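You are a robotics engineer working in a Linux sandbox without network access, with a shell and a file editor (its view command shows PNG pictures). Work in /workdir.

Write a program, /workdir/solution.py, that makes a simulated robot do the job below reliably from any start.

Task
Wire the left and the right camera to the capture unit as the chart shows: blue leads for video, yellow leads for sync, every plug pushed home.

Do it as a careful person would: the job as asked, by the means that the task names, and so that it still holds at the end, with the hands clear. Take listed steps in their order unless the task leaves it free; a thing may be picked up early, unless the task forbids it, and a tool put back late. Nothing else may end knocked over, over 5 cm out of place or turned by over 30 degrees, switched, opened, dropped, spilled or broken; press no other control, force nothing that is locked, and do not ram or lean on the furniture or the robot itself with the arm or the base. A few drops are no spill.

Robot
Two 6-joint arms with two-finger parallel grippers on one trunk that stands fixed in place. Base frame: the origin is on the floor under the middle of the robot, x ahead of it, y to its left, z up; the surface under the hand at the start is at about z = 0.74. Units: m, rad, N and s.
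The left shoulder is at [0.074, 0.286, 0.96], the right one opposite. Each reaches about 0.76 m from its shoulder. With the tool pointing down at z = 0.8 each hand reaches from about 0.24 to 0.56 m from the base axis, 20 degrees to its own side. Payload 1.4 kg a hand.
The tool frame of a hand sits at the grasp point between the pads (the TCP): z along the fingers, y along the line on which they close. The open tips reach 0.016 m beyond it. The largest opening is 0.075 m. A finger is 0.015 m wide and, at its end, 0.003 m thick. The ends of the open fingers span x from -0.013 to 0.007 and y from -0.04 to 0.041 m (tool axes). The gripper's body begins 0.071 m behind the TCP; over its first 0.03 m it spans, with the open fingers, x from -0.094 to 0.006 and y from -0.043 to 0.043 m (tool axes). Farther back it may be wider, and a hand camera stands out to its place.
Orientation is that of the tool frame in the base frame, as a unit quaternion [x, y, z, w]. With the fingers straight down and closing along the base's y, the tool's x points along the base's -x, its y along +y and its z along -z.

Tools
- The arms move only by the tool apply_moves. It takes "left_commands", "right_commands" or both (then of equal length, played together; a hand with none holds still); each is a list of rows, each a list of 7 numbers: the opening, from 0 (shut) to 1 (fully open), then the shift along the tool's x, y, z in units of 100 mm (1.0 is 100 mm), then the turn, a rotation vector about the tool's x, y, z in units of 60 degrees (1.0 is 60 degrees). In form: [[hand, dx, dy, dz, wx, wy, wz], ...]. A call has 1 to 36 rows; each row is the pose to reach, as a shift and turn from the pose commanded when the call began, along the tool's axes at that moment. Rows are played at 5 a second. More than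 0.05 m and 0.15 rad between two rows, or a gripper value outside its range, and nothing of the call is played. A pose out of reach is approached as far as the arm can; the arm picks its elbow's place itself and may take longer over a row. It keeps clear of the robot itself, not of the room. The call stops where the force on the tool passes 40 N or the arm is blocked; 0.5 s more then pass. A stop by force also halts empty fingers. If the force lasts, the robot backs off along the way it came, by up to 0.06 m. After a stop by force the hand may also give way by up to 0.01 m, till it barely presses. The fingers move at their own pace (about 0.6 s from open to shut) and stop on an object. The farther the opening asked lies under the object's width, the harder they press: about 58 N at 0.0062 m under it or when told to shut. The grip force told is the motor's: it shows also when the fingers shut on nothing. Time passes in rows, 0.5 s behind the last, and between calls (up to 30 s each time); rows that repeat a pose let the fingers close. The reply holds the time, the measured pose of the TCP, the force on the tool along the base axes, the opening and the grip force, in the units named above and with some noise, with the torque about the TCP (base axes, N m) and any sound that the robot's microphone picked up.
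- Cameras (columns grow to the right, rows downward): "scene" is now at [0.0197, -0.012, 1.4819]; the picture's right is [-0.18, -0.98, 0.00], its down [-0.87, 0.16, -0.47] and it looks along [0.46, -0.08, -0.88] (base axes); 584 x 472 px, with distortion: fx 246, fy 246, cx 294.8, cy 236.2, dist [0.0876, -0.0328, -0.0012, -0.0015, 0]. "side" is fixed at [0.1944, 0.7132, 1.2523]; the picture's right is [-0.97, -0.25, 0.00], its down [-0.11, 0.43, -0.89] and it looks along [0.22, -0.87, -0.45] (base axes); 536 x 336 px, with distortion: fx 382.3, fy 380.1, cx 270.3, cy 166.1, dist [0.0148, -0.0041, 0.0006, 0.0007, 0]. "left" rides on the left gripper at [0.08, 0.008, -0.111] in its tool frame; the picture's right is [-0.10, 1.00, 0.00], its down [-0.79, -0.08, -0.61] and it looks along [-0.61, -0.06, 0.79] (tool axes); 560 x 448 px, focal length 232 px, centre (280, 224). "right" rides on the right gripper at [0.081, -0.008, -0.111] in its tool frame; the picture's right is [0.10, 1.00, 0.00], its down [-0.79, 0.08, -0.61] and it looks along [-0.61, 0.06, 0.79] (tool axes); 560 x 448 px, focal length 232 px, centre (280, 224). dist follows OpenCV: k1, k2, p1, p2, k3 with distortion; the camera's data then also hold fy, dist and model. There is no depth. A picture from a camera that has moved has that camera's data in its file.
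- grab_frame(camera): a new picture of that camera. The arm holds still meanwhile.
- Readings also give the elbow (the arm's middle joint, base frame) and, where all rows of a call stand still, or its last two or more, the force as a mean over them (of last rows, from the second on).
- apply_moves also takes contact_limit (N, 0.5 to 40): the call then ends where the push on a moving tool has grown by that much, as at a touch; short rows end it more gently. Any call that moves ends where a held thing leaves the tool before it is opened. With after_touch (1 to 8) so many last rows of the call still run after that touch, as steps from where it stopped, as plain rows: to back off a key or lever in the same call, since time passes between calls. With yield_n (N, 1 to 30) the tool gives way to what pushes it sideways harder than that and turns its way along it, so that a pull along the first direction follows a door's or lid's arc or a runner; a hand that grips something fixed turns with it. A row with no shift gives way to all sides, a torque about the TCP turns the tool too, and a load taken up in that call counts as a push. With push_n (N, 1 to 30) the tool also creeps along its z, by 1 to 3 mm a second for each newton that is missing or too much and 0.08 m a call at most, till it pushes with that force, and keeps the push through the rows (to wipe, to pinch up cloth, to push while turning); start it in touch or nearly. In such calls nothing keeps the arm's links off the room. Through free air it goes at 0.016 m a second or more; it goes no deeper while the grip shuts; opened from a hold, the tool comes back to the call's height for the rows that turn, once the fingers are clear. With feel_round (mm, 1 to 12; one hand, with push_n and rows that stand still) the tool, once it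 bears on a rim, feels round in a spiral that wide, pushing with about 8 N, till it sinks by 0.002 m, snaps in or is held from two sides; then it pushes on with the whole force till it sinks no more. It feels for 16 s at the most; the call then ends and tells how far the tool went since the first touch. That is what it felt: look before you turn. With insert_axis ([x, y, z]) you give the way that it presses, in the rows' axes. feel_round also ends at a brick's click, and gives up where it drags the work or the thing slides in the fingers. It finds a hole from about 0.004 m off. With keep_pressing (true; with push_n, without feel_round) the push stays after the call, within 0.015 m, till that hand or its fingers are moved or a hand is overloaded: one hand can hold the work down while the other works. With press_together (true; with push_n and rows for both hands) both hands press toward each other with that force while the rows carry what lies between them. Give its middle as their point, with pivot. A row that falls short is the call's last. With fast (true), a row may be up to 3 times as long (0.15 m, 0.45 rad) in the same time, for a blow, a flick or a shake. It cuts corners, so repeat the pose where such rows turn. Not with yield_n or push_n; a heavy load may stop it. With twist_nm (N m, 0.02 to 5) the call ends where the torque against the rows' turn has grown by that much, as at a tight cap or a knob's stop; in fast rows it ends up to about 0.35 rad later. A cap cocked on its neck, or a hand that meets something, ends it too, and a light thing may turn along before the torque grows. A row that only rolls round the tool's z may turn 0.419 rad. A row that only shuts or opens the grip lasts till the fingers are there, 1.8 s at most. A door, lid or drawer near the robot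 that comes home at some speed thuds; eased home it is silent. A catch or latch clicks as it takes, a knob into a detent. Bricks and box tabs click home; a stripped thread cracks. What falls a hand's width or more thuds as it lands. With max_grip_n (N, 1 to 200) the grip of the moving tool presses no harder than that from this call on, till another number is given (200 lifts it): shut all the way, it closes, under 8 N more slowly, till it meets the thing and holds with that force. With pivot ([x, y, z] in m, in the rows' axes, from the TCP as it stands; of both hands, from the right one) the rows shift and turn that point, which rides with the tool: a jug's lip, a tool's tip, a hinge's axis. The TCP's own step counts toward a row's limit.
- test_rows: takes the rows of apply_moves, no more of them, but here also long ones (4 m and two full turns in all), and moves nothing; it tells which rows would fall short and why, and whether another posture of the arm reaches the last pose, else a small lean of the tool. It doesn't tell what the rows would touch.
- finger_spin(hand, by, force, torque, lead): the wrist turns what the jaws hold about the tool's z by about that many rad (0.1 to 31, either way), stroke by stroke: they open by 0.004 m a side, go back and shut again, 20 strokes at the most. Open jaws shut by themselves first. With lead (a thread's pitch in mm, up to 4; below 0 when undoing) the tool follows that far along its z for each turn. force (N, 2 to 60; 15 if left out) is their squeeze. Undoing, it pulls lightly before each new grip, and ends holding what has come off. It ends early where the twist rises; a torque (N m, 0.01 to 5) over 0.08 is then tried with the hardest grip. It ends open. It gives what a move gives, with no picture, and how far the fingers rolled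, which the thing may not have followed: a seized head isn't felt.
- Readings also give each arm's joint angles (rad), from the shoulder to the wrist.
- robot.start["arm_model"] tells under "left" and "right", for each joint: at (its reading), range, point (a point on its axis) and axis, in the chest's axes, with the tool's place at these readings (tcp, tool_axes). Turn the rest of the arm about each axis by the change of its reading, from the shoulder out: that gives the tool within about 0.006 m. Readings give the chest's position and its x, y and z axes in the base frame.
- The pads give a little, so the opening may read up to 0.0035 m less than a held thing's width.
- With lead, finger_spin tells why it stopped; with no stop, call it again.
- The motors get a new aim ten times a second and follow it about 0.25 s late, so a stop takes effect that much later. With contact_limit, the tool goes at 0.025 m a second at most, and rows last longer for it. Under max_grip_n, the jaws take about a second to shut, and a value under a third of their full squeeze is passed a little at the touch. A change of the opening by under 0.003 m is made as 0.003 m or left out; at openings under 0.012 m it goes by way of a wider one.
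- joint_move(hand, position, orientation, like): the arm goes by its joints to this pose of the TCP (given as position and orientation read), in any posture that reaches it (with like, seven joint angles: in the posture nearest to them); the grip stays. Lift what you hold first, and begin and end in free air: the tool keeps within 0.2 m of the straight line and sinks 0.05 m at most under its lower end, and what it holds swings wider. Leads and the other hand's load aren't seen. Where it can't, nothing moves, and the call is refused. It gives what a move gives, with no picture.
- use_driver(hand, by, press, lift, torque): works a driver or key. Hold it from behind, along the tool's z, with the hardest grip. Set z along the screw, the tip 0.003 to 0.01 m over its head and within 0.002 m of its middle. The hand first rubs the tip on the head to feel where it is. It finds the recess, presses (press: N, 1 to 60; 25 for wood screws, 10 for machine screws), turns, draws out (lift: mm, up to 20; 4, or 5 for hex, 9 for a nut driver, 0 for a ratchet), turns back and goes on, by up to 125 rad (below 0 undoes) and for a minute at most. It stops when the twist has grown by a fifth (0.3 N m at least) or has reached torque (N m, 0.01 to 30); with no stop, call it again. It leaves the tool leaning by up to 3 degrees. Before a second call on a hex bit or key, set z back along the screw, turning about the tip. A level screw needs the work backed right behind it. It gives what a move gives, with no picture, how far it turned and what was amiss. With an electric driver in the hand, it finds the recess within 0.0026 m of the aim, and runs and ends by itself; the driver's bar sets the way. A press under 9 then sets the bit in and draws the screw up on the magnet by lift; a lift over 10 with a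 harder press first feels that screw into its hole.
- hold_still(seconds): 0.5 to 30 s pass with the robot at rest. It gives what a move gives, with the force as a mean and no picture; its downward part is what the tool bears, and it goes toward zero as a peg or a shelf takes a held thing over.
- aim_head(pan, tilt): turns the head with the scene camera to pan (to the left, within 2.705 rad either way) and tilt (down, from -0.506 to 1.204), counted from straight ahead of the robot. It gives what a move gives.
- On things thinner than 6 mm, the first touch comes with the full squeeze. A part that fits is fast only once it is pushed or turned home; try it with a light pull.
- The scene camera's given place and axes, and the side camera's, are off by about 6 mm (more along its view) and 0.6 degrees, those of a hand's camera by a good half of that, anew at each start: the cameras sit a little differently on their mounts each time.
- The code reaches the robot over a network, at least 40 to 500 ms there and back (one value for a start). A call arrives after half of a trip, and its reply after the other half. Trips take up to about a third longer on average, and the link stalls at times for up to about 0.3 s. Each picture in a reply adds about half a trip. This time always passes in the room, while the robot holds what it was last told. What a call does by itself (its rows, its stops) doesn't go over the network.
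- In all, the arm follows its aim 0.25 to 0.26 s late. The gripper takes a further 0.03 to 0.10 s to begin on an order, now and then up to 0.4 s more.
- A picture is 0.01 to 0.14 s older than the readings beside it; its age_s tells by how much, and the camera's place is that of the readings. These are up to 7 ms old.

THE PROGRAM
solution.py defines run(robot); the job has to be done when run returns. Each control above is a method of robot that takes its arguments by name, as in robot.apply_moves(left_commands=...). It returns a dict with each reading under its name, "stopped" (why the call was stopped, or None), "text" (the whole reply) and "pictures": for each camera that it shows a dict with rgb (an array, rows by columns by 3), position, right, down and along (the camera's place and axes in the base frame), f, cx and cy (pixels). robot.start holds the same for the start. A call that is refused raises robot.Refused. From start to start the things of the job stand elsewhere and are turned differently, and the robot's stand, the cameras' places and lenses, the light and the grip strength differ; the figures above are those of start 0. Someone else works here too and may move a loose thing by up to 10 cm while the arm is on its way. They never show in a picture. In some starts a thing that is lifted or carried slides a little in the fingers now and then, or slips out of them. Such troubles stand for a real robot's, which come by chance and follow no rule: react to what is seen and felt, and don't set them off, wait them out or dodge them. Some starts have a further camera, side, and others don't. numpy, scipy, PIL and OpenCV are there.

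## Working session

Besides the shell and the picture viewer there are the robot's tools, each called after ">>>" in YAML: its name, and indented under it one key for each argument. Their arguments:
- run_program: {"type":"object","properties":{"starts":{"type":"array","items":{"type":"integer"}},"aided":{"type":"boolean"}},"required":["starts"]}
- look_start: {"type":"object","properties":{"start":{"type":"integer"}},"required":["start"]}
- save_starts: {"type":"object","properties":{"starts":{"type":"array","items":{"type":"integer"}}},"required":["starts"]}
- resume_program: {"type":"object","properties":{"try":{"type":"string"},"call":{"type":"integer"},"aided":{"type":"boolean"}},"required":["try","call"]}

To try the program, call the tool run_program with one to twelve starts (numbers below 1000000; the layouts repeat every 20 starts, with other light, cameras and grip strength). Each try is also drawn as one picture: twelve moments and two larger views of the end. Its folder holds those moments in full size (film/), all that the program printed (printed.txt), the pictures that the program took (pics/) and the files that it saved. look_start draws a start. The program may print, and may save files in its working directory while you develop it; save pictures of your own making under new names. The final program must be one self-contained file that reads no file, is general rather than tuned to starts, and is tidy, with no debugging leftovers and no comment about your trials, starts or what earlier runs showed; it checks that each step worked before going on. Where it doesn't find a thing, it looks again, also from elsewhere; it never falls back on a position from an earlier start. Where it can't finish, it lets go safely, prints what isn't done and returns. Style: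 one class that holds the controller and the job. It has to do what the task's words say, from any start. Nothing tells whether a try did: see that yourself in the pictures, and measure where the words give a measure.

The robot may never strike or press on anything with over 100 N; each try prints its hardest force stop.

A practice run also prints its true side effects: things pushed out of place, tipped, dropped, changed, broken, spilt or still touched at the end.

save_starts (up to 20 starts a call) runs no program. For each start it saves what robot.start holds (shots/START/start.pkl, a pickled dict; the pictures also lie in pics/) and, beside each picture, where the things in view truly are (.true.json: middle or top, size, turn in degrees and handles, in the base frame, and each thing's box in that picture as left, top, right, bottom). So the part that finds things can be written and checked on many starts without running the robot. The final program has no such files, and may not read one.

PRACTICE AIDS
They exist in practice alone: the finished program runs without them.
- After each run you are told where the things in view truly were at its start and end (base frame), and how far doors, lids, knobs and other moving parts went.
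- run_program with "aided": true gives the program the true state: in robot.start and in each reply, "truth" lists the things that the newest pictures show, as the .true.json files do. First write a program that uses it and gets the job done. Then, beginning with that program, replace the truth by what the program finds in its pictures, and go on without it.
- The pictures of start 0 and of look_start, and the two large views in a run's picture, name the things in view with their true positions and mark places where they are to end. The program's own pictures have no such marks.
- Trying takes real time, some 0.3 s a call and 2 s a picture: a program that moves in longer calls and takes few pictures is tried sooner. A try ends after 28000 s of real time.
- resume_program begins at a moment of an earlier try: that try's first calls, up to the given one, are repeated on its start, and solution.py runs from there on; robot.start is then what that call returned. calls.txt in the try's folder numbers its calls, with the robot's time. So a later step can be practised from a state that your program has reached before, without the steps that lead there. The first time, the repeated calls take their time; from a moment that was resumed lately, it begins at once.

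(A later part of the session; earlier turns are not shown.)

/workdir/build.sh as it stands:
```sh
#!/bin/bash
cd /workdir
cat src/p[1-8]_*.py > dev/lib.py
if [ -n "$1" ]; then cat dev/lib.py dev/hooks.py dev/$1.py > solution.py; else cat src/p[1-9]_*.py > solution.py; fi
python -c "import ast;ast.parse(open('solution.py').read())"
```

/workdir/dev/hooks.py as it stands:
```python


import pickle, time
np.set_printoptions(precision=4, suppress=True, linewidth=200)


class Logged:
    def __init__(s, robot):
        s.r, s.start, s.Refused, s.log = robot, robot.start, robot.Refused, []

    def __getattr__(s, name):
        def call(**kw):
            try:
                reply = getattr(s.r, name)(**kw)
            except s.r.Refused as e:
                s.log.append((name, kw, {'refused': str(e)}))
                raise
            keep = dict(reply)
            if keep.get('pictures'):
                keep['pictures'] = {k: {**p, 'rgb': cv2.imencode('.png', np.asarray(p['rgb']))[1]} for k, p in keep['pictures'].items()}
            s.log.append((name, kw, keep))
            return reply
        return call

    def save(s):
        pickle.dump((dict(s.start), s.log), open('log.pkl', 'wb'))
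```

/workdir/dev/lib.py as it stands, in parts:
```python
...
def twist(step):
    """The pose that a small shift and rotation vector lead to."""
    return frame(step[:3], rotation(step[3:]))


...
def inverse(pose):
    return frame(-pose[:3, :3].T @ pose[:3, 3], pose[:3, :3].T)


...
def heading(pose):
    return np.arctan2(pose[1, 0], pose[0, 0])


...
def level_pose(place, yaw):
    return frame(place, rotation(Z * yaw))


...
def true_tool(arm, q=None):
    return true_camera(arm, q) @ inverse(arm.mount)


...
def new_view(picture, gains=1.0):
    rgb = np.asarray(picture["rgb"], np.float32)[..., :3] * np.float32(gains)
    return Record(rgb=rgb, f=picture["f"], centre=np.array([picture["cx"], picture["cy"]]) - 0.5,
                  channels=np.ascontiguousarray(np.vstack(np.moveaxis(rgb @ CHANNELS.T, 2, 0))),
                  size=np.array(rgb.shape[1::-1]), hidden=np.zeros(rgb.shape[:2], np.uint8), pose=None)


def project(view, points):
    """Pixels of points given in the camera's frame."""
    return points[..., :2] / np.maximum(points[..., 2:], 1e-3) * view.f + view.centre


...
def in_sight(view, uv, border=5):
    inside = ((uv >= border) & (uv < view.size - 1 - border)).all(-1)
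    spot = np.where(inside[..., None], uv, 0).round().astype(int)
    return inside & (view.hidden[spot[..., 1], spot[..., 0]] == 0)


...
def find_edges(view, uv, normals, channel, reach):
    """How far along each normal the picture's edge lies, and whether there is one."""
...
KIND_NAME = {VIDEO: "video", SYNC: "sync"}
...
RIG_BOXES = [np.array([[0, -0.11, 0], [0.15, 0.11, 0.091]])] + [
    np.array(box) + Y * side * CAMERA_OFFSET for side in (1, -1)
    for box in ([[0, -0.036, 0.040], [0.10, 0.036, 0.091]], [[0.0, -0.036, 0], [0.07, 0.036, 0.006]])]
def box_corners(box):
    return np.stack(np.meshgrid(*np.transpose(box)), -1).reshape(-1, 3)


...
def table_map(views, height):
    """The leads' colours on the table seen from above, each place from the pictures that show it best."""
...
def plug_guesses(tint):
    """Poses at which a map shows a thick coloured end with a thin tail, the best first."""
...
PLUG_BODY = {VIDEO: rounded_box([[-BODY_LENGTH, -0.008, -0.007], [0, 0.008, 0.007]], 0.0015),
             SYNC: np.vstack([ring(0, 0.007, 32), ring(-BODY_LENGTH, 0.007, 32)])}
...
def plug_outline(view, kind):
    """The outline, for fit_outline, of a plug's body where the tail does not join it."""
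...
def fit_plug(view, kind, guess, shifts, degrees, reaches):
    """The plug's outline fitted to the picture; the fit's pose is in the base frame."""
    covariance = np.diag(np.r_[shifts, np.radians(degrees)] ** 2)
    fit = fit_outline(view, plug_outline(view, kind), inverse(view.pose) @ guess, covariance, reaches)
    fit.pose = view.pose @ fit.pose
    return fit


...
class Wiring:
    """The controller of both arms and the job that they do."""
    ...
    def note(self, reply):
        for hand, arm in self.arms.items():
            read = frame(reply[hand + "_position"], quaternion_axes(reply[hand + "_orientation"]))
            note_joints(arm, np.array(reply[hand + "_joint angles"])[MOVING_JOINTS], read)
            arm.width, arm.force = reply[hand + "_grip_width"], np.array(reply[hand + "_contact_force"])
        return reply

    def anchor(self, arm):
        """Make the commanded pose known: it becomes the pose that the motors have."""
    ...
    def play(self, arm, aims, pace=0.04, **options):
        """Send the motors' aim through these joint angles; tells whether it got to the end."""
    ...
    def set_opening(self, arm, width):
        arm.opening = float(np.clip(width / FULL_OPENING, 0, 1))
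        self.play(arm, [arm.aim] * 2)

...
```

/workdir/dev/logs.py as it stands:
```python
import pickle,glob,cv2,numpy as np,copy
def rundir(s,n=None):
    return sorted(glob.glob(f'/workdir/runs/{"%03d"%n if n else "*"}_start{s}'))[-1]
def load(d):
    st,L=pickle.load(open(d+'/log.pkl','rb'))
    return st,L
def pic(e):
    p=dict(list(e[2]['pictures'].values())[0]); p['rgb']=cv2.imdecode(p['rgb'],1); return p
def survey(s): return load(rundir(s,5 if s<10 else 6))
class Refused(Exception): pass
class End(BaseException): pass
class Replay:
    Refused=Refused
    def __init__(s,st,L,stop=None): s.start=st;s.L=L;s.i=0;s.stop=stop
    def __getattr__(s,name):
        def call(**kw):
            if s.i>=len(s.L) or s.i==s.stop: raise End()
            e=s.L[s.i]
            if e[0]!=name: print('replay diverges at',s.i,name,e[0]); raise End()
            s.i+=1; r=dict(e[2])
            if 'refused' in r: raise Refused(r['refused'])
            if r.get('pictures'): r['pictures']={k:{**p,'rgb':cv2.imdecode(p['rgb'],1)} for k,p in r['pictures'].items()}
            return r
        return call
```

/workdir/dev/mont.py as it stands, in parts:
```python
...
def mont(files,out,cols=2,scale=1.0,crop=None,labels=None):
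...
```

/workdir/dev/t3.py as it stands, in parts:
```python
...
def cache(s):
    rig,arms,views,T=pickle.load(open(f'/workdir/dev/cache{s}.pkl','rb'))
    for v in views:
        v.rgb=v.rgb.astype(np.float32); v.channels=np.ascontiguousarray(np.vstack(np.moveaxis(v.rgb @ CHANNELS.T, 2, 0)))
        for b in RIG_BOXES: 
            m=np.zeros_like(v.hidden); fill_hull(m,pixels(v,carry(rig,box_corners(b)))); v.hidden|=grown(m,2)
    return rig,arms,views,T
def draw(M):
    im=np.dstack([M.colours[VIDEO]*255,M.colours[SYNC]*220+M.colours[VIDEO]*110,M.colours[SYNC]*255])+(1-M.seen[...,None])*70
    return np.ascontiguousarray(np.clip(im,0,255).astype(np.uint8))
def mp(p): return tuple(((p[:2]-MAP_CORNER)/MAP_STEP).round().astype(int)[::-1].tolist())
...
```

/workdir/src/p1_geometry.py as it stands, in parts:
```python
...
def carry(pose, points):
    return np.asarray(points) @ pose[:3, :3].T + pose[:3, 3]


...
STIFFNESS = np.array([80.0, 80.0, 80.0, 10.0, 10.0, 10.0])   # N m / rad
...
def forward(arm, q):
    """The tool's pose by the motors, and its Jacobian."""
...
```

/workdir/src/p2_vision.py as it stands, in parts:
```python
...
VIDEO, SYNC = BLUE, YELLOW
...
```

```bash
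cd /workdir; cat > dev/v3.py <<'E'
import sys; sys.path.insert(0,'/workdir/dev')
from logs import *
np.set_printoptions(precision=3,suppress=True,linewidth=200)
for s in (8,12):
  st,L=load(rundir(s,7))
  print('==',s)
  for k,(n,kw,r) in enumerate(L):
    if n!='apply_moves' or 'refused' in r: continue
    h='left' if 'left_commands' in kw else 'right'
    if r[h+'_position'][0]<0.43 or abs(r[h+'_position'][2]-0.802)>0.01 or r[h+'_grip_width']>0.02: continue
    rows=np.array(kw[h+'_commands'])
    print(k,h,r.get('time'),len(rows),'shift %.0f'%(np.linalg.norm(rows[:,1:4],axis=1).max()*100),'turn',(np.linalg.norm(rows[:,4:],axis=1).max()*1.047).round(3),(r.get('stopped') or '')[:40],r.get('heard'),r[h+'_contact_force'],r[h+'_torque'],r[h+'_position'],r[h+'_grip_width'])
E
python dev/v3.py
```

```text
== 8
50 left 72.7 20 shift 216 turn 1.526  None [2.0, 1.5, 1.8] [-0.01, 0.11, 0.02] [0.4578, 0.2978, 0.8018] 0.0152
51 left 74.1 4 shift 18 turn 0.062  None [-3.3, 0.8, 0.5] [0.02, 0.07, 0.08] [0.4612, 0.2954, 0.8032] 0.0152
52 left 75.4 3 shift 11 turn 0.044  None [-3.2, 0.0, 0.7] [0.04, -0.07, 0.07] [0.4624, 0.294, 0.8043] 0.0152
53 left 77.0 4 shift 13 turn 0.052  None [0.0, 0.9, 2.1] [0.03, 0.01, -0.04] [0.4608, 0.2951, 0.8013] 0.015
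54 left 78.5 4 shift 17 turn 0.046  None [3.5, 0.3, -1.0] [0.0, 0.05, -0.06] [0.4572, 0.2941, 0.799] 0.015
55 left 79.8 3 shift 12 turn 0.032  None [0.2, -0.4, -2.0] [0.01, -0.06, 0.07] [0.4591, 0.2992, 0.8021] 0.015
57 left 82.0 6 shift 26 turn 0.054  None [-5.0, 1.0, 0.6] [-0.02, -0.08, -0.07] [0.4869, 0.295, 0.8046] 0.015
58 left 83.5 4 shift 13 turn 0.017  None [1.4, -0.9, 1.2] [-0.07, 0.05, 0.04] [0.4854, 0.2994, 0.8016] 0.015
60 left 85.3 4 shift 14 turn 0.046  None [-5.3, 0.2, -0.2] [0.1, -0.08, 0.01] [0.4912, 0.2985, 0.7997] 0.015
61 left 87.0 5 shift 24 turn 0.052  None [0.5, -0.3, -3.5] [0.04, -0.06, -0.03] [0.4925, 0.2967, 0.8017] 0.015
63 left 88.8 4 shift 22 turn 0.069  None [-3.8, 0.1, 1.0] [-0.06, -0.03, 0.01] [0.4936, 0.297, 0.8012] 0.015
64 left 90.1 3 shift 10 turn 0.039  None [-3.7, 0.6, 0.9] [-0.07, 0.06, 0.03] [0.4947, 0.2973, 0.8016] 0.015
65 left 91.4 3 shift 8 turn 0.04  None [-3.5, 0.1, 0.8] [-0.06, -0.08, -0.06] [0.4961, 0.2958, 0.8031] 0.015
66 left 92.8 3 shift 10 turn 0.036  None [0.0, -1.2, 1.3] [0.08, 0.05, 0.03] [0.4955, 0.2977, 0.8025] 0.015
67 left 94.0 3 shift 1 turn 0.004  None [0.7, -1.3, 2.1] [0.03, 0.09, -0.01] [0.4934, 0.2978, 0.8007] 0.015
69 left 96.2 6 shift 16 turn 0.038  None [-4.8, -0.4, 0.0] [-0.02, -0.11, -0.06] [0.4997, 0.299, 0.8014] 0.015
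70 left 97.7 4 shift 8 turn 0.045  None [-7.8, -0.4, 2.9] [-0.08, -0.18, 0.01] [0.5002, 0.2965, 0.802] 0.015
71 left 99.2 4 shift 12 turn 0.032  None [-11.2, 1.0, 5.8] [-0.11, -0.25, 0.0] [0.5007, 0.2965, 0.8028] 0.015
73 left 101.6 6 shift 43 turn 0.147  None [-11.3, -0.1, 3.9] [-0.08, -0.01, 0.02] [0.5076, 0.296, 0.804] 0.015
74 left 103.5 6 shift 43 turn 0.147  None [-15.5, 1.2, 2.7] [-0.08, 0.1, -0.01] [0.5096, 0.296, 0.8043] 0.015
75 left 105.9 6 shift 44 turn 0.147 stopped in row 6 (left hand): the arm wa None [-1.6, -0.1, 1.9] [0.02, -0.14, 0.0] [0.5082, 0.2964, 0.8038] 0.015
77 left 112.0 20 shift 176 turn 0.615 stopped in row 20 (left hand): the arm w snap [-0.1, -0.5, 1.6] [0.0, 0.02, 0.01] [0.5119, 0.297, 0.8031] 0.015
79 left 118.3 24 shift 216 turn 0.748 stopped in row 24 (left hand): the arm w None [-0.9, -0.3, 1.7] [0.04, -0.03, -0.04] [0.5129, 0.2973, 0.8036] 0.015
82 left 120.6 2 shift 2 turn 0.005  None [0.4, -0.2, 0.8] [-0.01, -0.03, 0.02] [0.5112, 0.2969, 0.8029] 0.015
== 12
```

```bash
cd /workdir; sed -n 412,428p runs/008_start8/calls.txt | cut -c1-150; cat > dev/x_push.py <<'E'


def run(robot):
    st, L = pickle.load(open('/workdir/runs/008_start8/log.pkl', 'rb'))
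    first = robot.start
    robot.start = st
    robot = Logged(robot)
    w = Wiring(robot); w.note(first)
    a = w.arms['left']
    w.anchor(a); a.opening = 0.0
    print(first['left_position'], first['left_grip_width'])
    tool, J = forward(a, a.q)
    lever = np.array([0.03, 0, -0.0095])
    push = J.T @ np.r_[X, np.cross(lever, X)] / STIFFNESS
    base = a.aim.copy()
    for F in (20, 24, 28, 32, 36, 40, 46):
        w.play(a, [base + push * F] * 2 + [base + push * 5] * 3, 0.045)
        r = [e[2] for e in robot.log if e[0] == 'apply_moves'][-1]
        print(F, r['stopped'], r.get('heard'), r['left_position'], r['left_contact_force'])
    w.play(a, [a.q] * 2)
    w.set_opening(a, 0.03)
E
./build.sh x_push
```

```text
412 622.4 s apply_moves
413 624.1 s apply_moves
414 627.3 s apply_moves
415 629.8 s apply_moves
416 632.8 s apply_moves
417 636.1 s apply_moves
418 640.2 s apply_moves
419 644.7 s apply_moves
420 647.7 s apply_moves
421 648.6 s joint_move
422 651.5 s apply_moves
423 652.3 s joint_move
424 653.4 s apply_moves
425 653.6 s grab_frame
426 655.2 s apply_moves
427 655.4 s grab_frame
428 657.4 s apply_moves
```

>>> resume_program:
  try: "008_start8"
  call: 418
  aided: true

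```text
start 8: the program ran to its end; ended at 666 s after 16 calls; force stops 0; side effects: none; picture: runs/009_start8/film.png
truly, at the start (base frame, m): video lead middle [0.29, 0.163, 0.743]; video plug middle [0.304, 0.411, 0.747], turned -3.0 degrees; video plug middle [0.276, -0.085, 0.747], turned 177.0 degrees; sync lead middle [0.333, 0.014, 0.743]; sync plug middle [0.351, 0.274, 0.747], turned -4.0 degrees; sync plug middle [0.313, -0.247, 0.747], turned 176.0 degrees; video lead middle [0.386, -0.068, 0.743]; video plug middle [0.376, 0.18, 0.747], turned 2.0 degrees; video plug middle [0.394, -0.317, 0.747], turned -178.0 degrees; sync lead middle [0.488, 0.053, 0.743]; sync plug middle [0.492, 0.314, 0.747], turned -1.0 degrees; sync plug middle [0.483, -0.207, 0.747], turned 179.0 degrees
truly, at the end (base frame, m): video lead middle [0.351, 0.162, 0.758]; video plug middle [0.523, 0.298, 0.8], turned -90.0 degrees; video plug middle [0.278, -0.063, 0.747], turned 179.0 degrees; sync lead middle [0.331, 0.013, 0.743]; sync plug middle [0.351, 0.274, 0.747], turned -4.0 degrees; sync plug middle [0.313, -0.247, 0.747], turned 177.0 degrees; video lead middle [0.386, -0.068, 0.743]; video plug middle [0.376, 0.18, 0.747], turned 2.0 degrees; video plug middle [0.394, -0.317, 0.747], turned -178.0 degrees; sync lead middle [0.402, -0.119, 0.756]; sync plug middle [0.523, 0.014, 0.795], turned -90.0 degrees; sync plug middle [0.507, -0.303, 0.747], turned -124.0 degrees; wiring chart middle [0.796, 0.038, 0.873], turned -89.0 degrees
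[0.5083, 0.298, 0.8043] 0.0152
20 None None [0.5096, 0.2978, 0.8051] [-4.6, -0.3, -0.3]
24 stopped in row 8 (left hand): the arm was blocked; the commanded pose is now the measured one None [0.5092, 0.2973, 0.8051] [-0.6, -1.5, 1.8]
28 stopped in row 9 (left hand): the arm was blocked; the commanded pose is now the measured one None [0.5102, 0.2969, 0.8053] [1.0, -0.8, -1.8]
32 stopped in row 9 (left hand): the arm was blocked; the commanded pose is now the measured one None [0.5104, 0.2973, 0.8057] [1.5, -2.5, -4.8]
36 stopped in row 9 (left hand): the arm was blocked; the commanded pose is now the measured one snap [0.5148, 0.297, 0.805] [1.4, -1.5, -5.3]
40 stopped in row 9 (left hand): the arm was blocked; the commanded pose is now the measured one None [0.5156, 0.2972, 0.8051] [2.9, 0.4, -5.8]
46 stopped in row 8 (left hand): the arm was blocked; the commanded pose is now the measured one None [0.5153, 0.2973, 0.804] [2.6, -0.8, -4.9]
```

```bash
cd /workdir; cat > dev/x_push.py <<'E'


def run(robot):
    st, L = pickle.load(open('/workdir/runs/008_start8/log.pkl', 'rb'))
    first = robot.start
    robot.start = st
    robot = Logged(robot)
    w = Wiring(robot); w.note(first)
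    a = w.arms['left']
    w.anchor(a); a.opening = 0.0
    print(first['left_position'], first['left_grip_width'])
    tool, J = forward(a, a.q)
    axis = tool[:3, :3].T @ X
    for F in (15, 24, 30):
        r = robot.apply_moves(left_commands=[[0.0] * 7] * 10, push_n=F, feel_round=1, insert_axis=axis.tolist())
        print(F, r['time'], r['stopped'], r.get('heard'), r['left_position'], r['left_orientation'], r['left_contact_force'], r['left_torque'], r['text'].split('\n')[-2:])
    w.note(r); w.anchor(a)
    w.set_opening(a, 0.03)
E
./build.sh x_push
```

```text
(no output)
```

>>> resume_program:
  try: "008_start8"
  call: 418
  aided: true

```text
start 8: the program ran to its end; ended at 696 s after 6 calls; force stops 0; side effects: none; picture: runs/010_start8/film.png
truly, at the start (base frame, m): video lead middle [0.29, 0.163, 0.743]; video plug middle [0.304, 0.411, 0.747], turned -3.0 degrees; video plug middle [0.276, -0.085, 0.747], turned 177.0 degrees; sync lead middle [0.333, 0.014, 0.743]; sync plug middle [0.351, 0.274, 0.747], turned -4.0 degrees; sync plug middle [0.313, -0.247, 0.747], turned 176.0 degrees; video lead middle [0.386, -0.068, 0.743]; video plug middle [0.376, 0.18, 0.747], turned 2.0 degrees; video plug middle [0.394, -0.317, 0.747], turned -178.0 degrees; sync lead middle [0.488, 0.053, 0.743]; sync plug middle [0.492, 0.314, 0.747], turned -1.0 degrees; sync plug middle [0.483, -0.207, 0.747], turned 179.0 degrees
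truly, at the end (base frame, m): video lead middle [0.345, 0.162, 0.756]; video plug middle [0.516, 0.296, 0.799], turned -85.0 degrees; video plug middle [0.278, -0.064, 0.747], turned -180.0 degrees; sync lead middle [0.331, 0.013, 0.743]; sync plug middle [0.351, 0.274, 0.747], turned -4.0 degrees; sync plug middle [0.313, -0.247, 0.747], turned 177.0 degrees; video lead middle [0.386, -0.068, 0.743]; video plug middle [0.376, 0.18, 0.747], turned 2.0 degrees; video plug middle [0.394, -0.317, 0.747], turned -178.0 degrees; sync lead middle [0.402, -0.119, 0.756]; sync plug middle [0.523, 0.014, 0.795], turned -90.0 degrees; sync plug middle [0.507, -0.303, 0.747], turned -124.0 degrees; wiring chart middle [0.796, 0.038, 0.873], turned -89.0 degrees
[0.5083, 0.298, 0.8043] 0.0152
15 659.2 None None [0.5097, 0.2982, 0.8073] [-0.003, 0.973, -0.002, 0.232] [-12.6, -1.2, 7.2] [0.24, -0.4, -0.02] ['chest axes: [[1.0, 0.0, 0.0004], [0.0, 1.0, 0.0001], [-0.0004, -0.0001, 1.0]]', 'stops so far: 1']
24 676.3 None None [0.5099, 0.2982, 0.8076] [-0.004, 0.975, -0.005, 0.223] [-14.6, -1.8, 8.4] [0.29, -0.4, -0.02] ['chest axes: [[1.0, 0.0, 0.0004], [0.0, 1.0, 0.0001], [-0.0004, -0.0001, 1.0]]', 'stops so far: 1']
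30 693.2 None None [0.51, 0.2987, 0.8078] [-0.003, 0.976, -0.002, 0.218] [-12.9, -2.0, 8.0] [0.16, -0.44, -0.03] ['chest axes: [[1.0, 0.0, 0.0004], [0.0, 1.0, 0.0001], [-0.0004, -0.0001, 1.0]]', 'stops so far: 1']
```

```bash
cd /workdir; cat > dev/t6.py <<'E'
from t3 import *
ims=[]
for s in range(20):
    rig,arms,views,T=cache(s)
    M=table_map(views[:4],0.005); im=draw(M)
    for b in RIG_BOXES:
        c=carry(rig,box_corners(b)); cv2.polylines(im,[cv2.convexHull(np.array([mp(p) for p in c]))],True,(255,255,255),1)
    for k in (VIDEO,SYNC):
        for P,sc in plug_guesses(M.colours[k])[:4]: cv2.arrowedLine(im,mp(P[:3,3]-P[:3,0]*.014),mp(P[:3,3]+P[:3,0]*.03),(0,0,255),1,tipLength=.3)
    ims.append(im[::-1,::-1][:, 50:570])
mont(ims[:10],'view/a.png',cols=3);mont(ims[10:],'view/b.png',cols=3,labels=[str(i) for i in range(10,20)])
E
./build.sh x_push; python dev/t6.py
```

```text
(no output)
```

View /workdir/view/a.png

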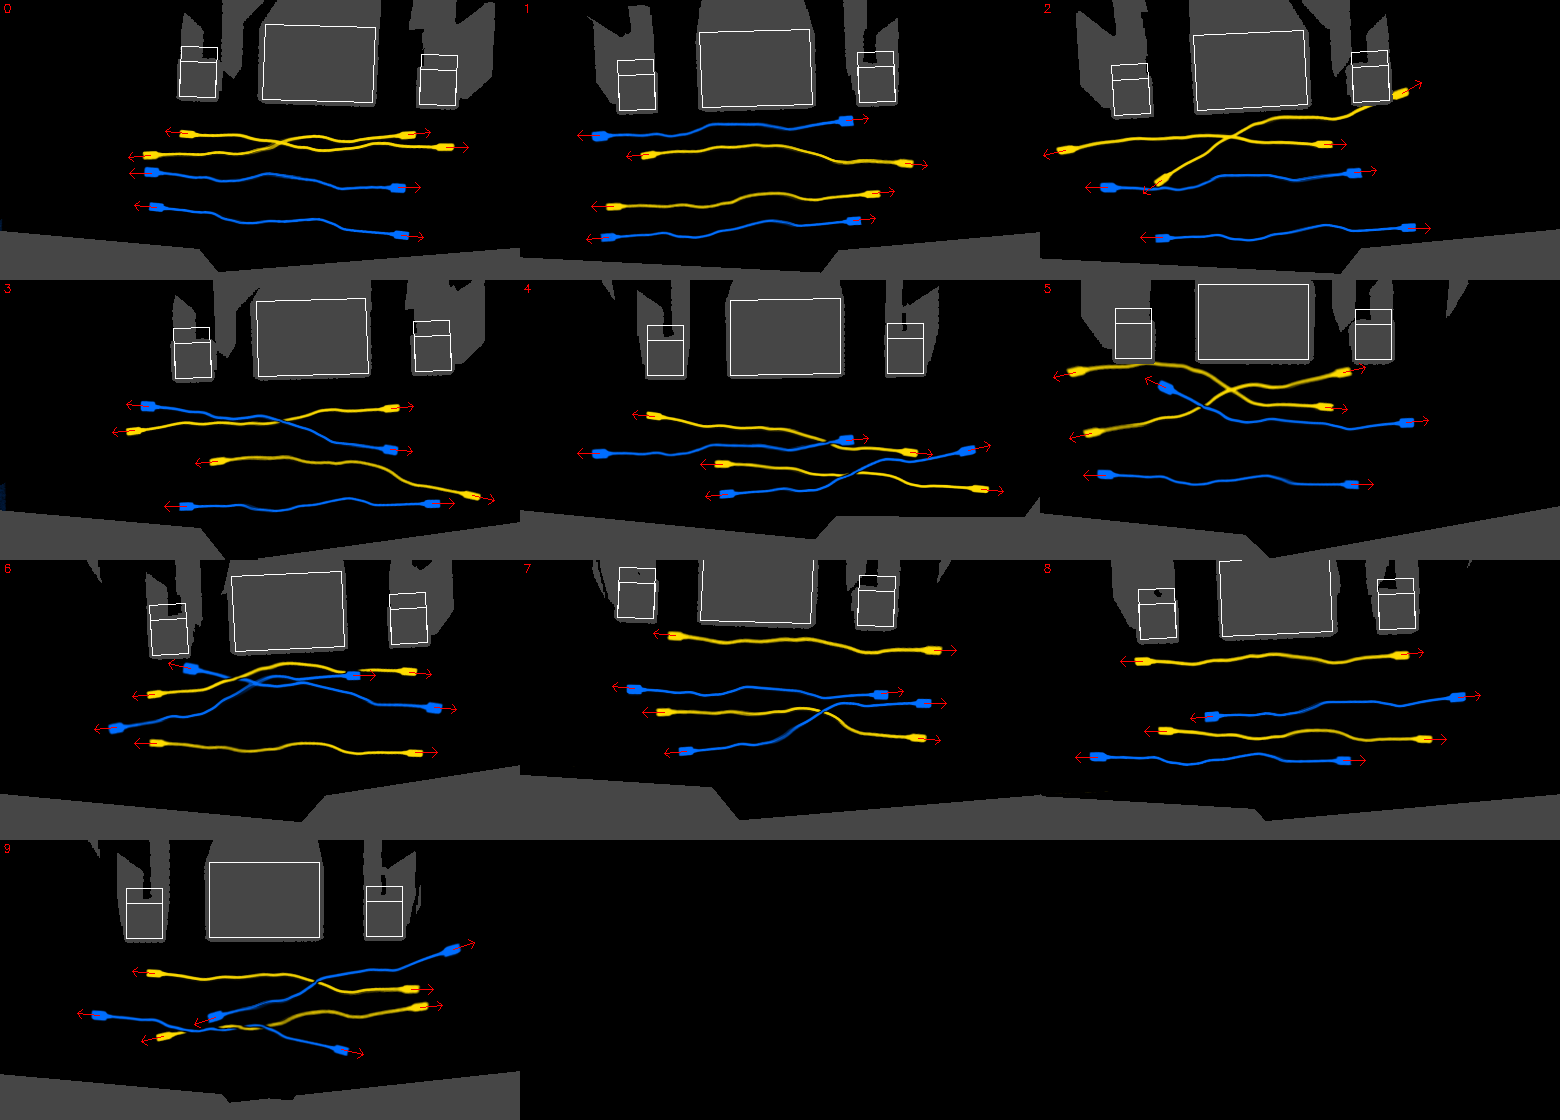

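View /workdir/view/b.png

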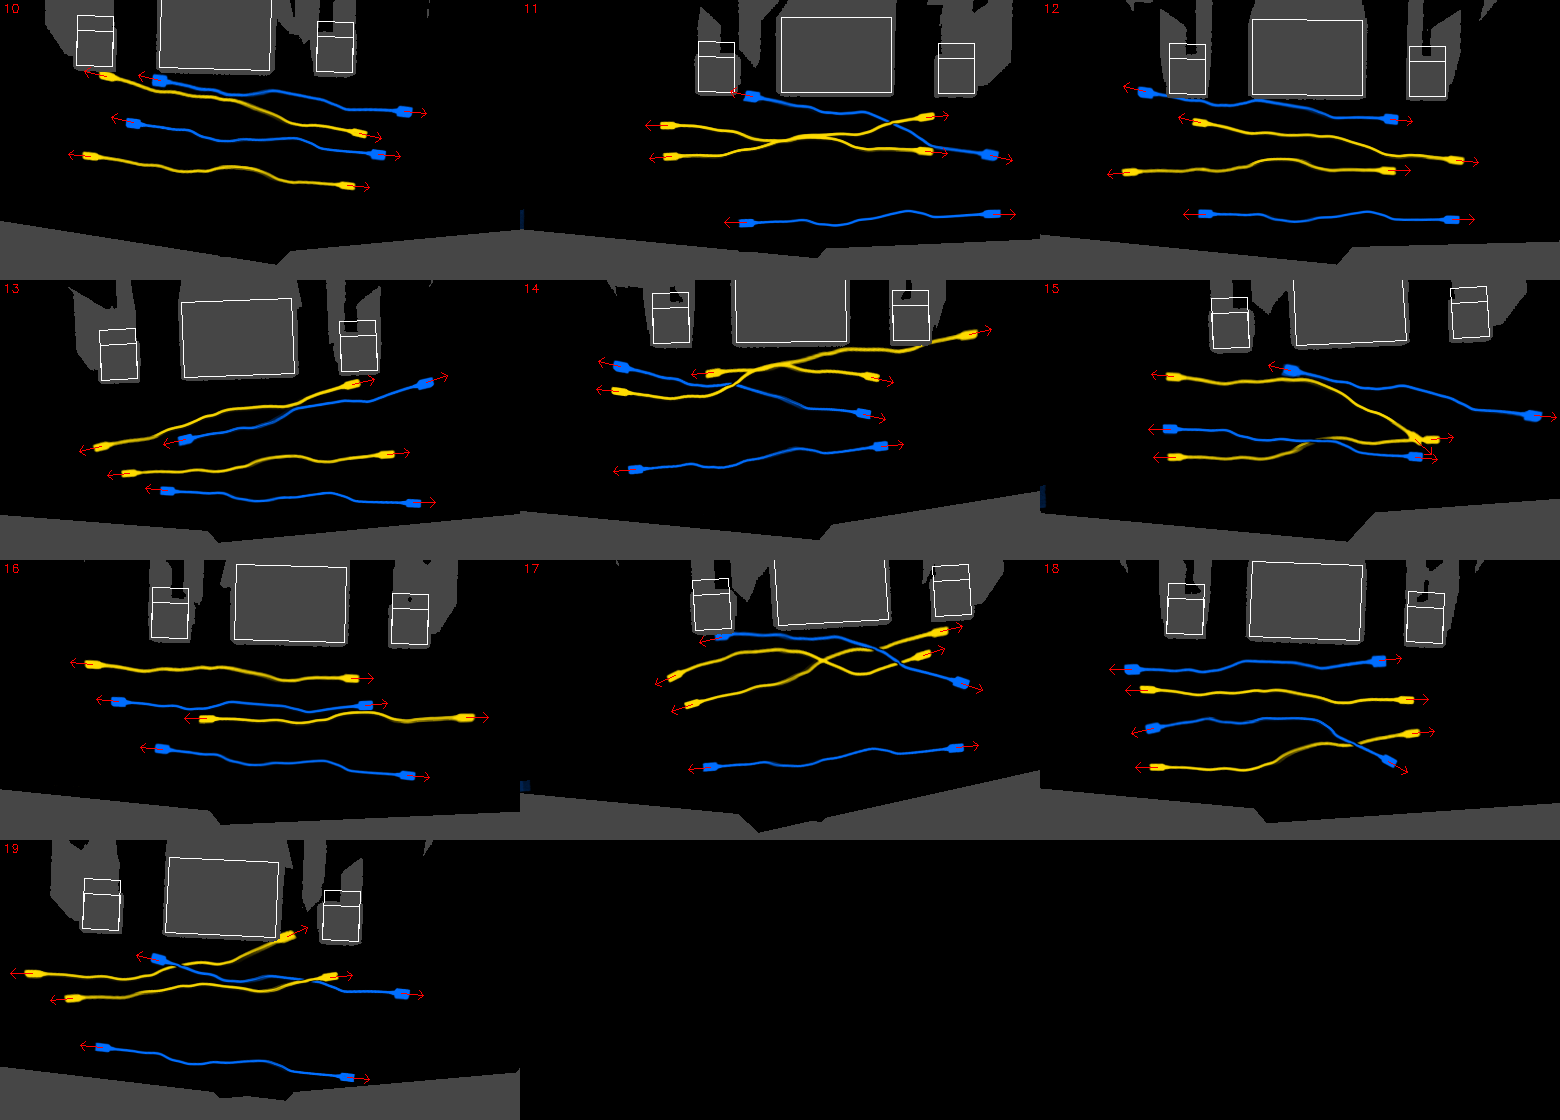

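View /workdir/runs/008_start12/film.png

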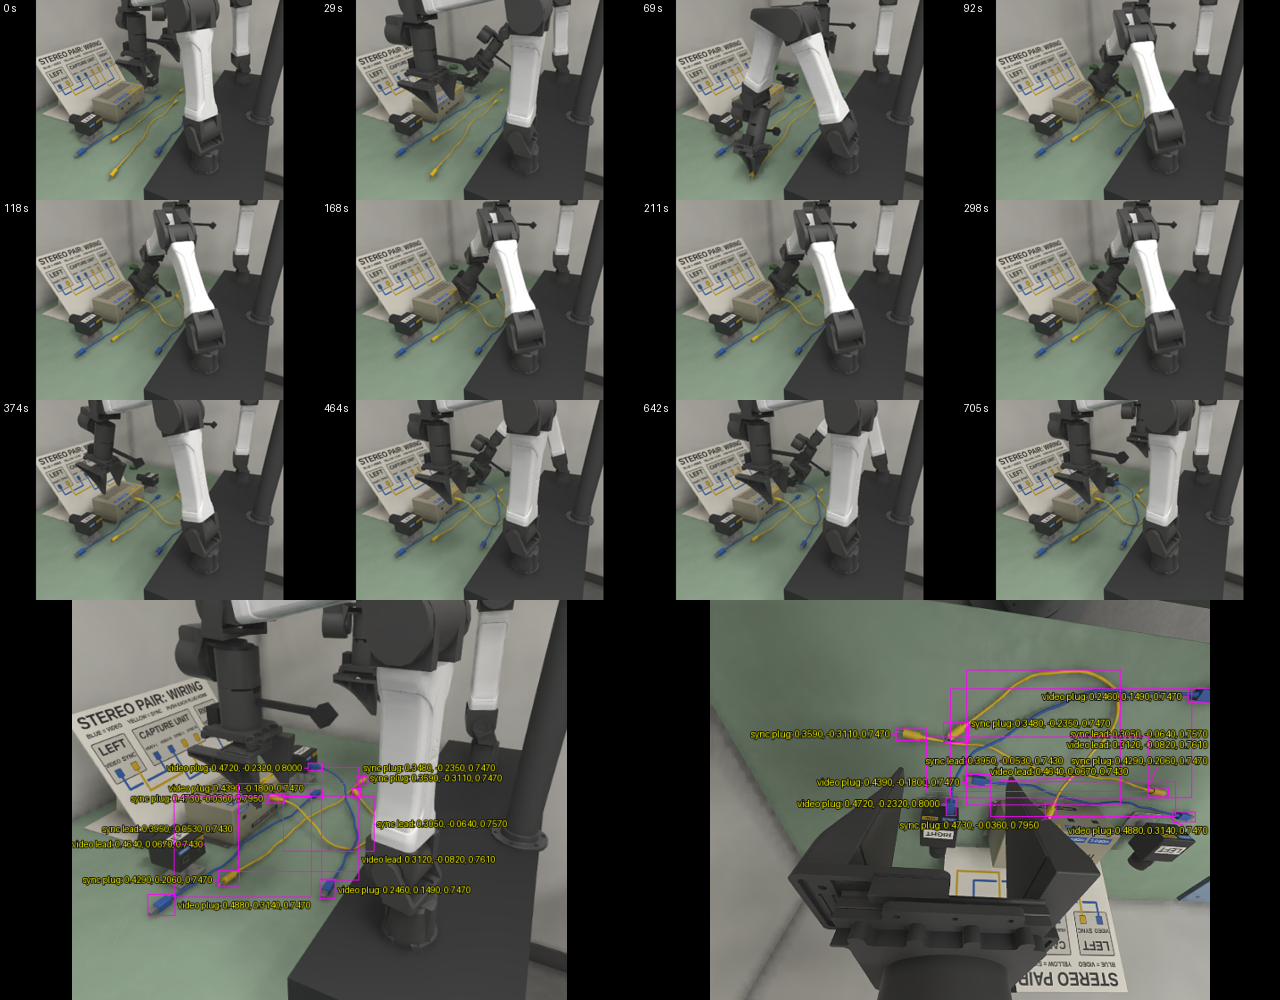

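```bash
cd /workdir; cat > dev/v4.py <<'E'
import sys; sys.path.insert(0,'/workdir/dev')
from logs import *; from mont import mont
ims=[];lab=[]
for s,ks in ((8,(32,35,37,39,236,239,241,243)),(12,(32,35,37,39,237,240,243,245))):
    st,L=load(rundir(s,8))
    G=[k for k in range(len(L)) if L[k][0]=='grab_frame']
    for k in ks:
        k=min(G,key=lambda g:abs(g-k))
        im=pic(L[k])['rgb'][:,:,::-1]
        ims.append(cv2.resize(im[100:260,220:340],None,fx=3.2,fy=3.2,interpolation=cv2.INTER_CUBIC)); lab.append(f'{s} {k}')
mont(ims[:8]+ims[12:],'view/a.png',cols=4,labels=lab[:8]+lab[12:])
E
python dev/v4.py
```

```text
(no output)
```

View /workdir/view/a.png

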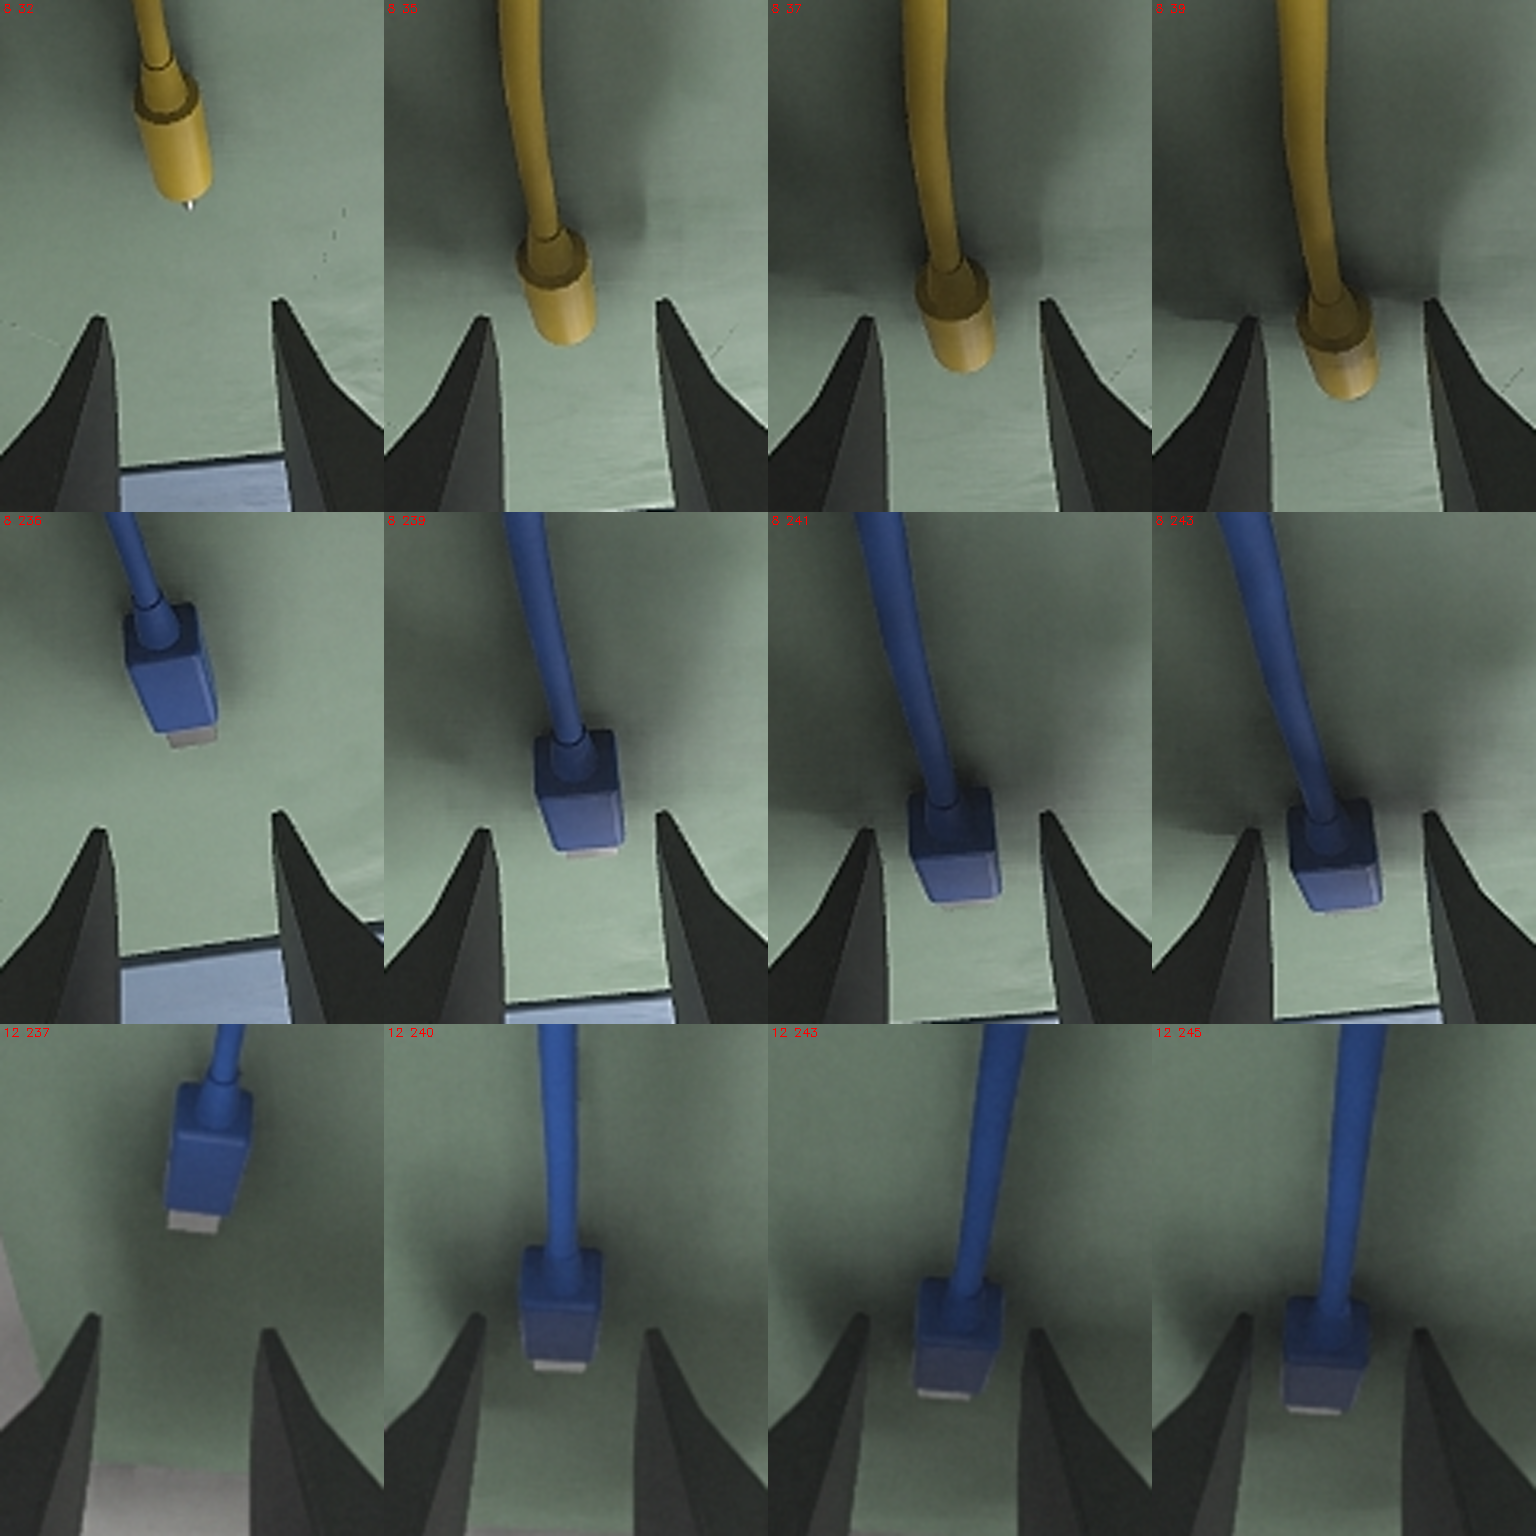

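```bash
cd /workdir; cat > dev/t7.py <<'E'
import sys,pickle,os; sys.path.insert(0,'/workdir/dev')
from logs import *
import importlib.util
out={}
for s in (8,12,16):
    d=rundir(s,8); st,L=load(d)
    spec=importlib.util.spec_from_file_location('sol',d+'/solution.py'); m=importlib.util.module_from_spec(spec); spec.loader.exec_module(m)
    rec=[]; R=Replay(st,L)
    of=m.fit_plug
    def fp(view,kind,guess,*a):
        f=of(view,kind,guess,*a); rec.append((R.i,kind,view.rgb.astype(np.float16),view.hidden.copy(),view.f,view.centre,view.pose.copy(),f.pose.copy(),W[0].rig, {h:m.true_tool(a) for h,a in W[0].arms.items()})); return f
    m.fit_plug=fp
    W=[]; oi=m.Wiring.__init__
    def init(self,robot): oi(self,robot); W.append(self)
    m.Wiring.__init__=init
    m.Logged.save=lambda s:None
    os.chdir('/tmp')
    try: m.run(R)
    except End: pass
    out[s]=rec; print(s,len(rec))
pickle.dump(out,open('/workdir/dev/plugviews.pkl','wb'))
E
time python dev/t7.py
cat > dev/t8.py <<'E'
import sys,pickle; sys.path.insert(0,'/workdir/dev')
import lib; from lib import *
from scipy.optimize import least_squares
np.set_printoptions(precision=2,suppress=True,linewidth=200)
D=pickle.load(open('/workdir/dev/plugviews.pkl','rb'))
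def mk(r):
    v=new_view({'rgb':r[2],'f':r[4],'cx':r[5][0]+.5,'cy':r[5][1]+.5}); v.hidden=r[3]; v.pose=r[6]; return v
for s in D:
  for kind in (SYNC,VIDEO):
    recs=[r for r in D[s] if r[1]==kind][:3]
    base=recs[-1][7]; base=level_pose(base[:3,3],heading(base))
    body=PLUG_BODY[kind].copy(); obs=[]
    for r in recs:
        v=mk(r); f=fit_plug(v,kind,r[7],[.005,.005,.005],[2,2,6],[3,2,2])
        pose=inverse(v.pose)@f.pose
        pts,n,ch=plug_outline(v,kind)(pose); uv=project(v,carry(pose,pts)); off,found=find_edges(v,uv,n,ch,2)
        ok=found&in_sight(v,uv); obs.append((v,pts[ok],n[ok],(uv+off[:,None]*n)[ok]))
    def res(p):
        P=base@twist(np.r_[p[:3]/1000,p[3:6]/1000]); sc=np.array([p[6]/28,p[7]/(16 if kind==VIDEO else 14),p[8]/14]); o=[p[3:5]/20]
        for i,(v,pts,n,uv) in enumerate(obs):
            C=v.pose@twist(p[9+6*i:15+6*i]/1000)
            o+= [((project(v,carry(inverse(C)@P,pts*sc))-uv)*n).sum(1)/0.3, p[9+6*i:12+6*i]/0.4,p[12+6*i:15+6*i]/2]
        return np.concatenate(o)
    r=least_squares(res,np.r_[np.zeros(6),28,16 if kind==VIDEO else 14,14,np.zeros(18)],loss='soft_l1')
    sd=np.sqrt(np.diag(np.linalg.inv(r.jac.T@r.jac)))
    print(s,KIND_NAME[kind],'dims',r.x[6:9],sd[6:9],'pose',r.x[:6],'z',(base[2,3]*1000+r.x[2]).round(1),'rms',np.std(r.fun).round(2))
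E
python dev/t8.py
```

```text
8 116
12 116
16 116
8 sync dims [27.93 13.43 13.62] [1.02 0.25 0.53] pose [-5.23  0.43  2.17 -4.62 28.98 -4.13] z 746.0 rms 0.55
8 video dims [28.86 15.37 12.2 ] [0.75 0.25 0.42] pose [ -6.55   0.42   2.66 -10.31  20.06 -16.93] z 750.8 rms 0.85
12 sync dims [26.72 13.4  14.77] [1.39 0.29 0.67] pose [-7.84  0.4   2.16 -0.23 40.93  0.91] z 747.6 rms 0.8
12 video dims [27.93 15.97 13.5 ] [0.7  0.3  0.49] pose [ -0.81  -0.55   0.91  -3.33  12.22 -11.58] z 745.7 rms 1.43
16 sync dims [27.84 13.32 13.64] [0.86 0.26 0.54] pose [-6.92 -0.53  2.39  0.59 21.3   3.79] z 749.0 rms 0.47
16 video dims [29.18 15.07 11.5 ] [0.89 0.27 0.51] pose [ -5.91   0.43   3.37  29.28   5.06 -41.33] z 748.5 rms 1.94
real	0m38.738s
user	0m37.333s
sys	0m1.586s
```

```bash
cd /workdir; for d in runs/008_start{8,12,16} runs/006_start1{0,1,2,3}; do stat -c '%y %n' $d/solution.py $d/log.pkl $d/film.png; done | cut -c12-19,36-; python - <<'E'
import sys; sys.path.insert(0,'/workdir/dev')
from logs import *
st,L=load(rundir(8,8))
np.set_printoptions(precision=3,suppress=True,linewidth=200)
m=st['arm_model']['left']
for k in m: print(k,np.array(m[k]).round(3).tolist())
print([ (e[0][:5],e[2].get('time')) for e in L[:60]])
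E
```

```text
21:48:22 runs/008_start8/solution.py
22:12:28 runs/008_start8/log.pkl
00:00:00 runs/008_start8/film.png
21:48:18 runs/008_start12/solution.py
22:13:58 runs/008_start12/log.pkl
00:00:00 runs/008_start12/film.png
21:48:22 runs/008_start16/solution.py
22:11:32 runs/008_start16/log.pkl
00:00:00 runs/008_start16/film.png
21:25:49 runs/006_start10/solution.py
21:26:14 runs/006_start10/log.pkl
00:00:00 runs/006_start10/film.png
21:24:59 runs/006_start11/solution.py
21:25:25 runs/006_start11/log.pkl
00:00:00 runs/006_start11/film.png
21:25:00 runs/006_start12/solution.py
21:25:26 runs/006_start12/log.pkl
00:00:00 runs/006_start12/film.png
21:25:22 runs/006_start13/solution.py
21:25:46 runs/006_start13/log.pkl
00:00:00 runs/006_start13/film.png
at [0.48, 0.161, 0.0, 1.601, 1.37, 1.56, 0.467]
range [[-2.583, 3.019], [-1.536, 2.059], [0.0, 0.0], [0.035, 3.054], [-1.536, 1.536], [0.035, 3.107], [-2.059, 2.059]]
point [[0.06, 0.3, -0.041], [0.078, 0.291, 0.0], [0.078, 0.291, 0.0], [0.115, 0.271, 0.261], [0.339, 0.155, 0.273], [0.374, 0.136, 0.2], [0.34, 0.154, 0.164]]
axis [[0.0, 0.0, -1.0], [0.462, 0.887, 0.0], [0.0, 0.0, 0.0], [0.462, 0.887, 0.0], [0.462, 0.887, 0.0], [0.887, -0.462, 0.01], [-0.004, 0.014, 1.0]]Traceback (most recent call last):
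  File "<stdin>", line 6, in <module>
numpy._core._exceptions._UFuncOutputCastingError: Cannot cast ufunc 'multiply' output from dtype('float64') to dtype('bool') with casting rule 'same_kind'
```

```bash
cd /workdir; for d in runs/006_start* runs/005_start* runs/007*; do echo $(stat -c '%y' $d/solution.py $d/log.pkl | cut -c12-19) $d; done | sort; nproc; python - <<'E'
import sys; sys.path.insert(0,'/workdir/dev')
from logs import *
st,L=load(rundir(8,8))
print([ (e[0][:5],e[2].get('time')) for e in L[:60]])
E
```

```text
21:22:33 21:23:05 runs/005_start6
21:22:34 21:23:06 runs/005_start4
21:22:35 21:23:03 runs/005_start7
21:22:35 21:23:11 runs/005_start3
21:23:04 21:23:33 runs/005_start1
21:23:08 21:23:37 runs/005_start0
21:23:08 21:23:38 runs/005_start8
21:23:11 21:23:40 runs/005_start2
21:23:37 21:24:08 runs/005_start9
21:23:41 21:24:15 runs/005_start5
21:24:59 21:25:23 runs/006_start15
21:24:59 21:25:25 runs/006_start11
21:25:00 21:25:22 runs/006_start19
21:25:00 21:25:26 runs/006_start12
21:25:22 21:25:46 runs/006_start13
21:25:24 21:25:46 runs/006_start18
21:25:26 21:25:49 runs/006_start14
21:25:27 21:25:49 runs/006_start16
21:25:48 21:26:15 runs/006_start17
21:25:49 21:26:14 runs/006_start10
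21:33:40 21:34:52 runs/007_start12
21:33:43 21:37:41 runs/007_start8
2
[('joint', 0.9), ('joint', 1.8), ('apply', 4.7), ('grab_', None), ('apply', 7.7), ('grab_', None), ('apply', 10.7), ('grab_', None), ('apply', 13.9), ('grab_', None), ('apply', 17.7), ('grab_', None), ('apply', 21.4), ('grab_', None), ('apply', 24.4), ('grab_', None), ('apply', 27.6), ('grab_', None), ('apply', 31.4), ('grab_', None), ('apply', 35.0), ('grab_', None), ('apply', 38.0), ('grab_', None), ('apply', 40.9), ('grab_', None), ('apply', 43.9), ('grab_', None), ('apply', 46.8), ('grab_', None), ('apply', 51.0), ('apply', 53.0), ('grab_', None), ('apply', 55.4), ('apply', 57.1), ('grab_', None), ('apply', 59.1), ('grab_', None), ('apply', 61.0), ('grab_', None), ('apply', 62.6), ('apply', 63.8), ('apply', 69.1), ('grab_', None), ('apply', 71.3), ('apply', 73.2), ('grab_', None), ('apply', 75.5), ('apply', 77.4), ('apply', 79.0), ('apply', 81.0), ('grab_', None), ('apply', 83.8), ('apply', 85.1), ('grab_', None), ('apply', 87.7), ('apply', 89.7), ('grab_', None), ('apply', 92.6), ('apply', 93.8)]
```

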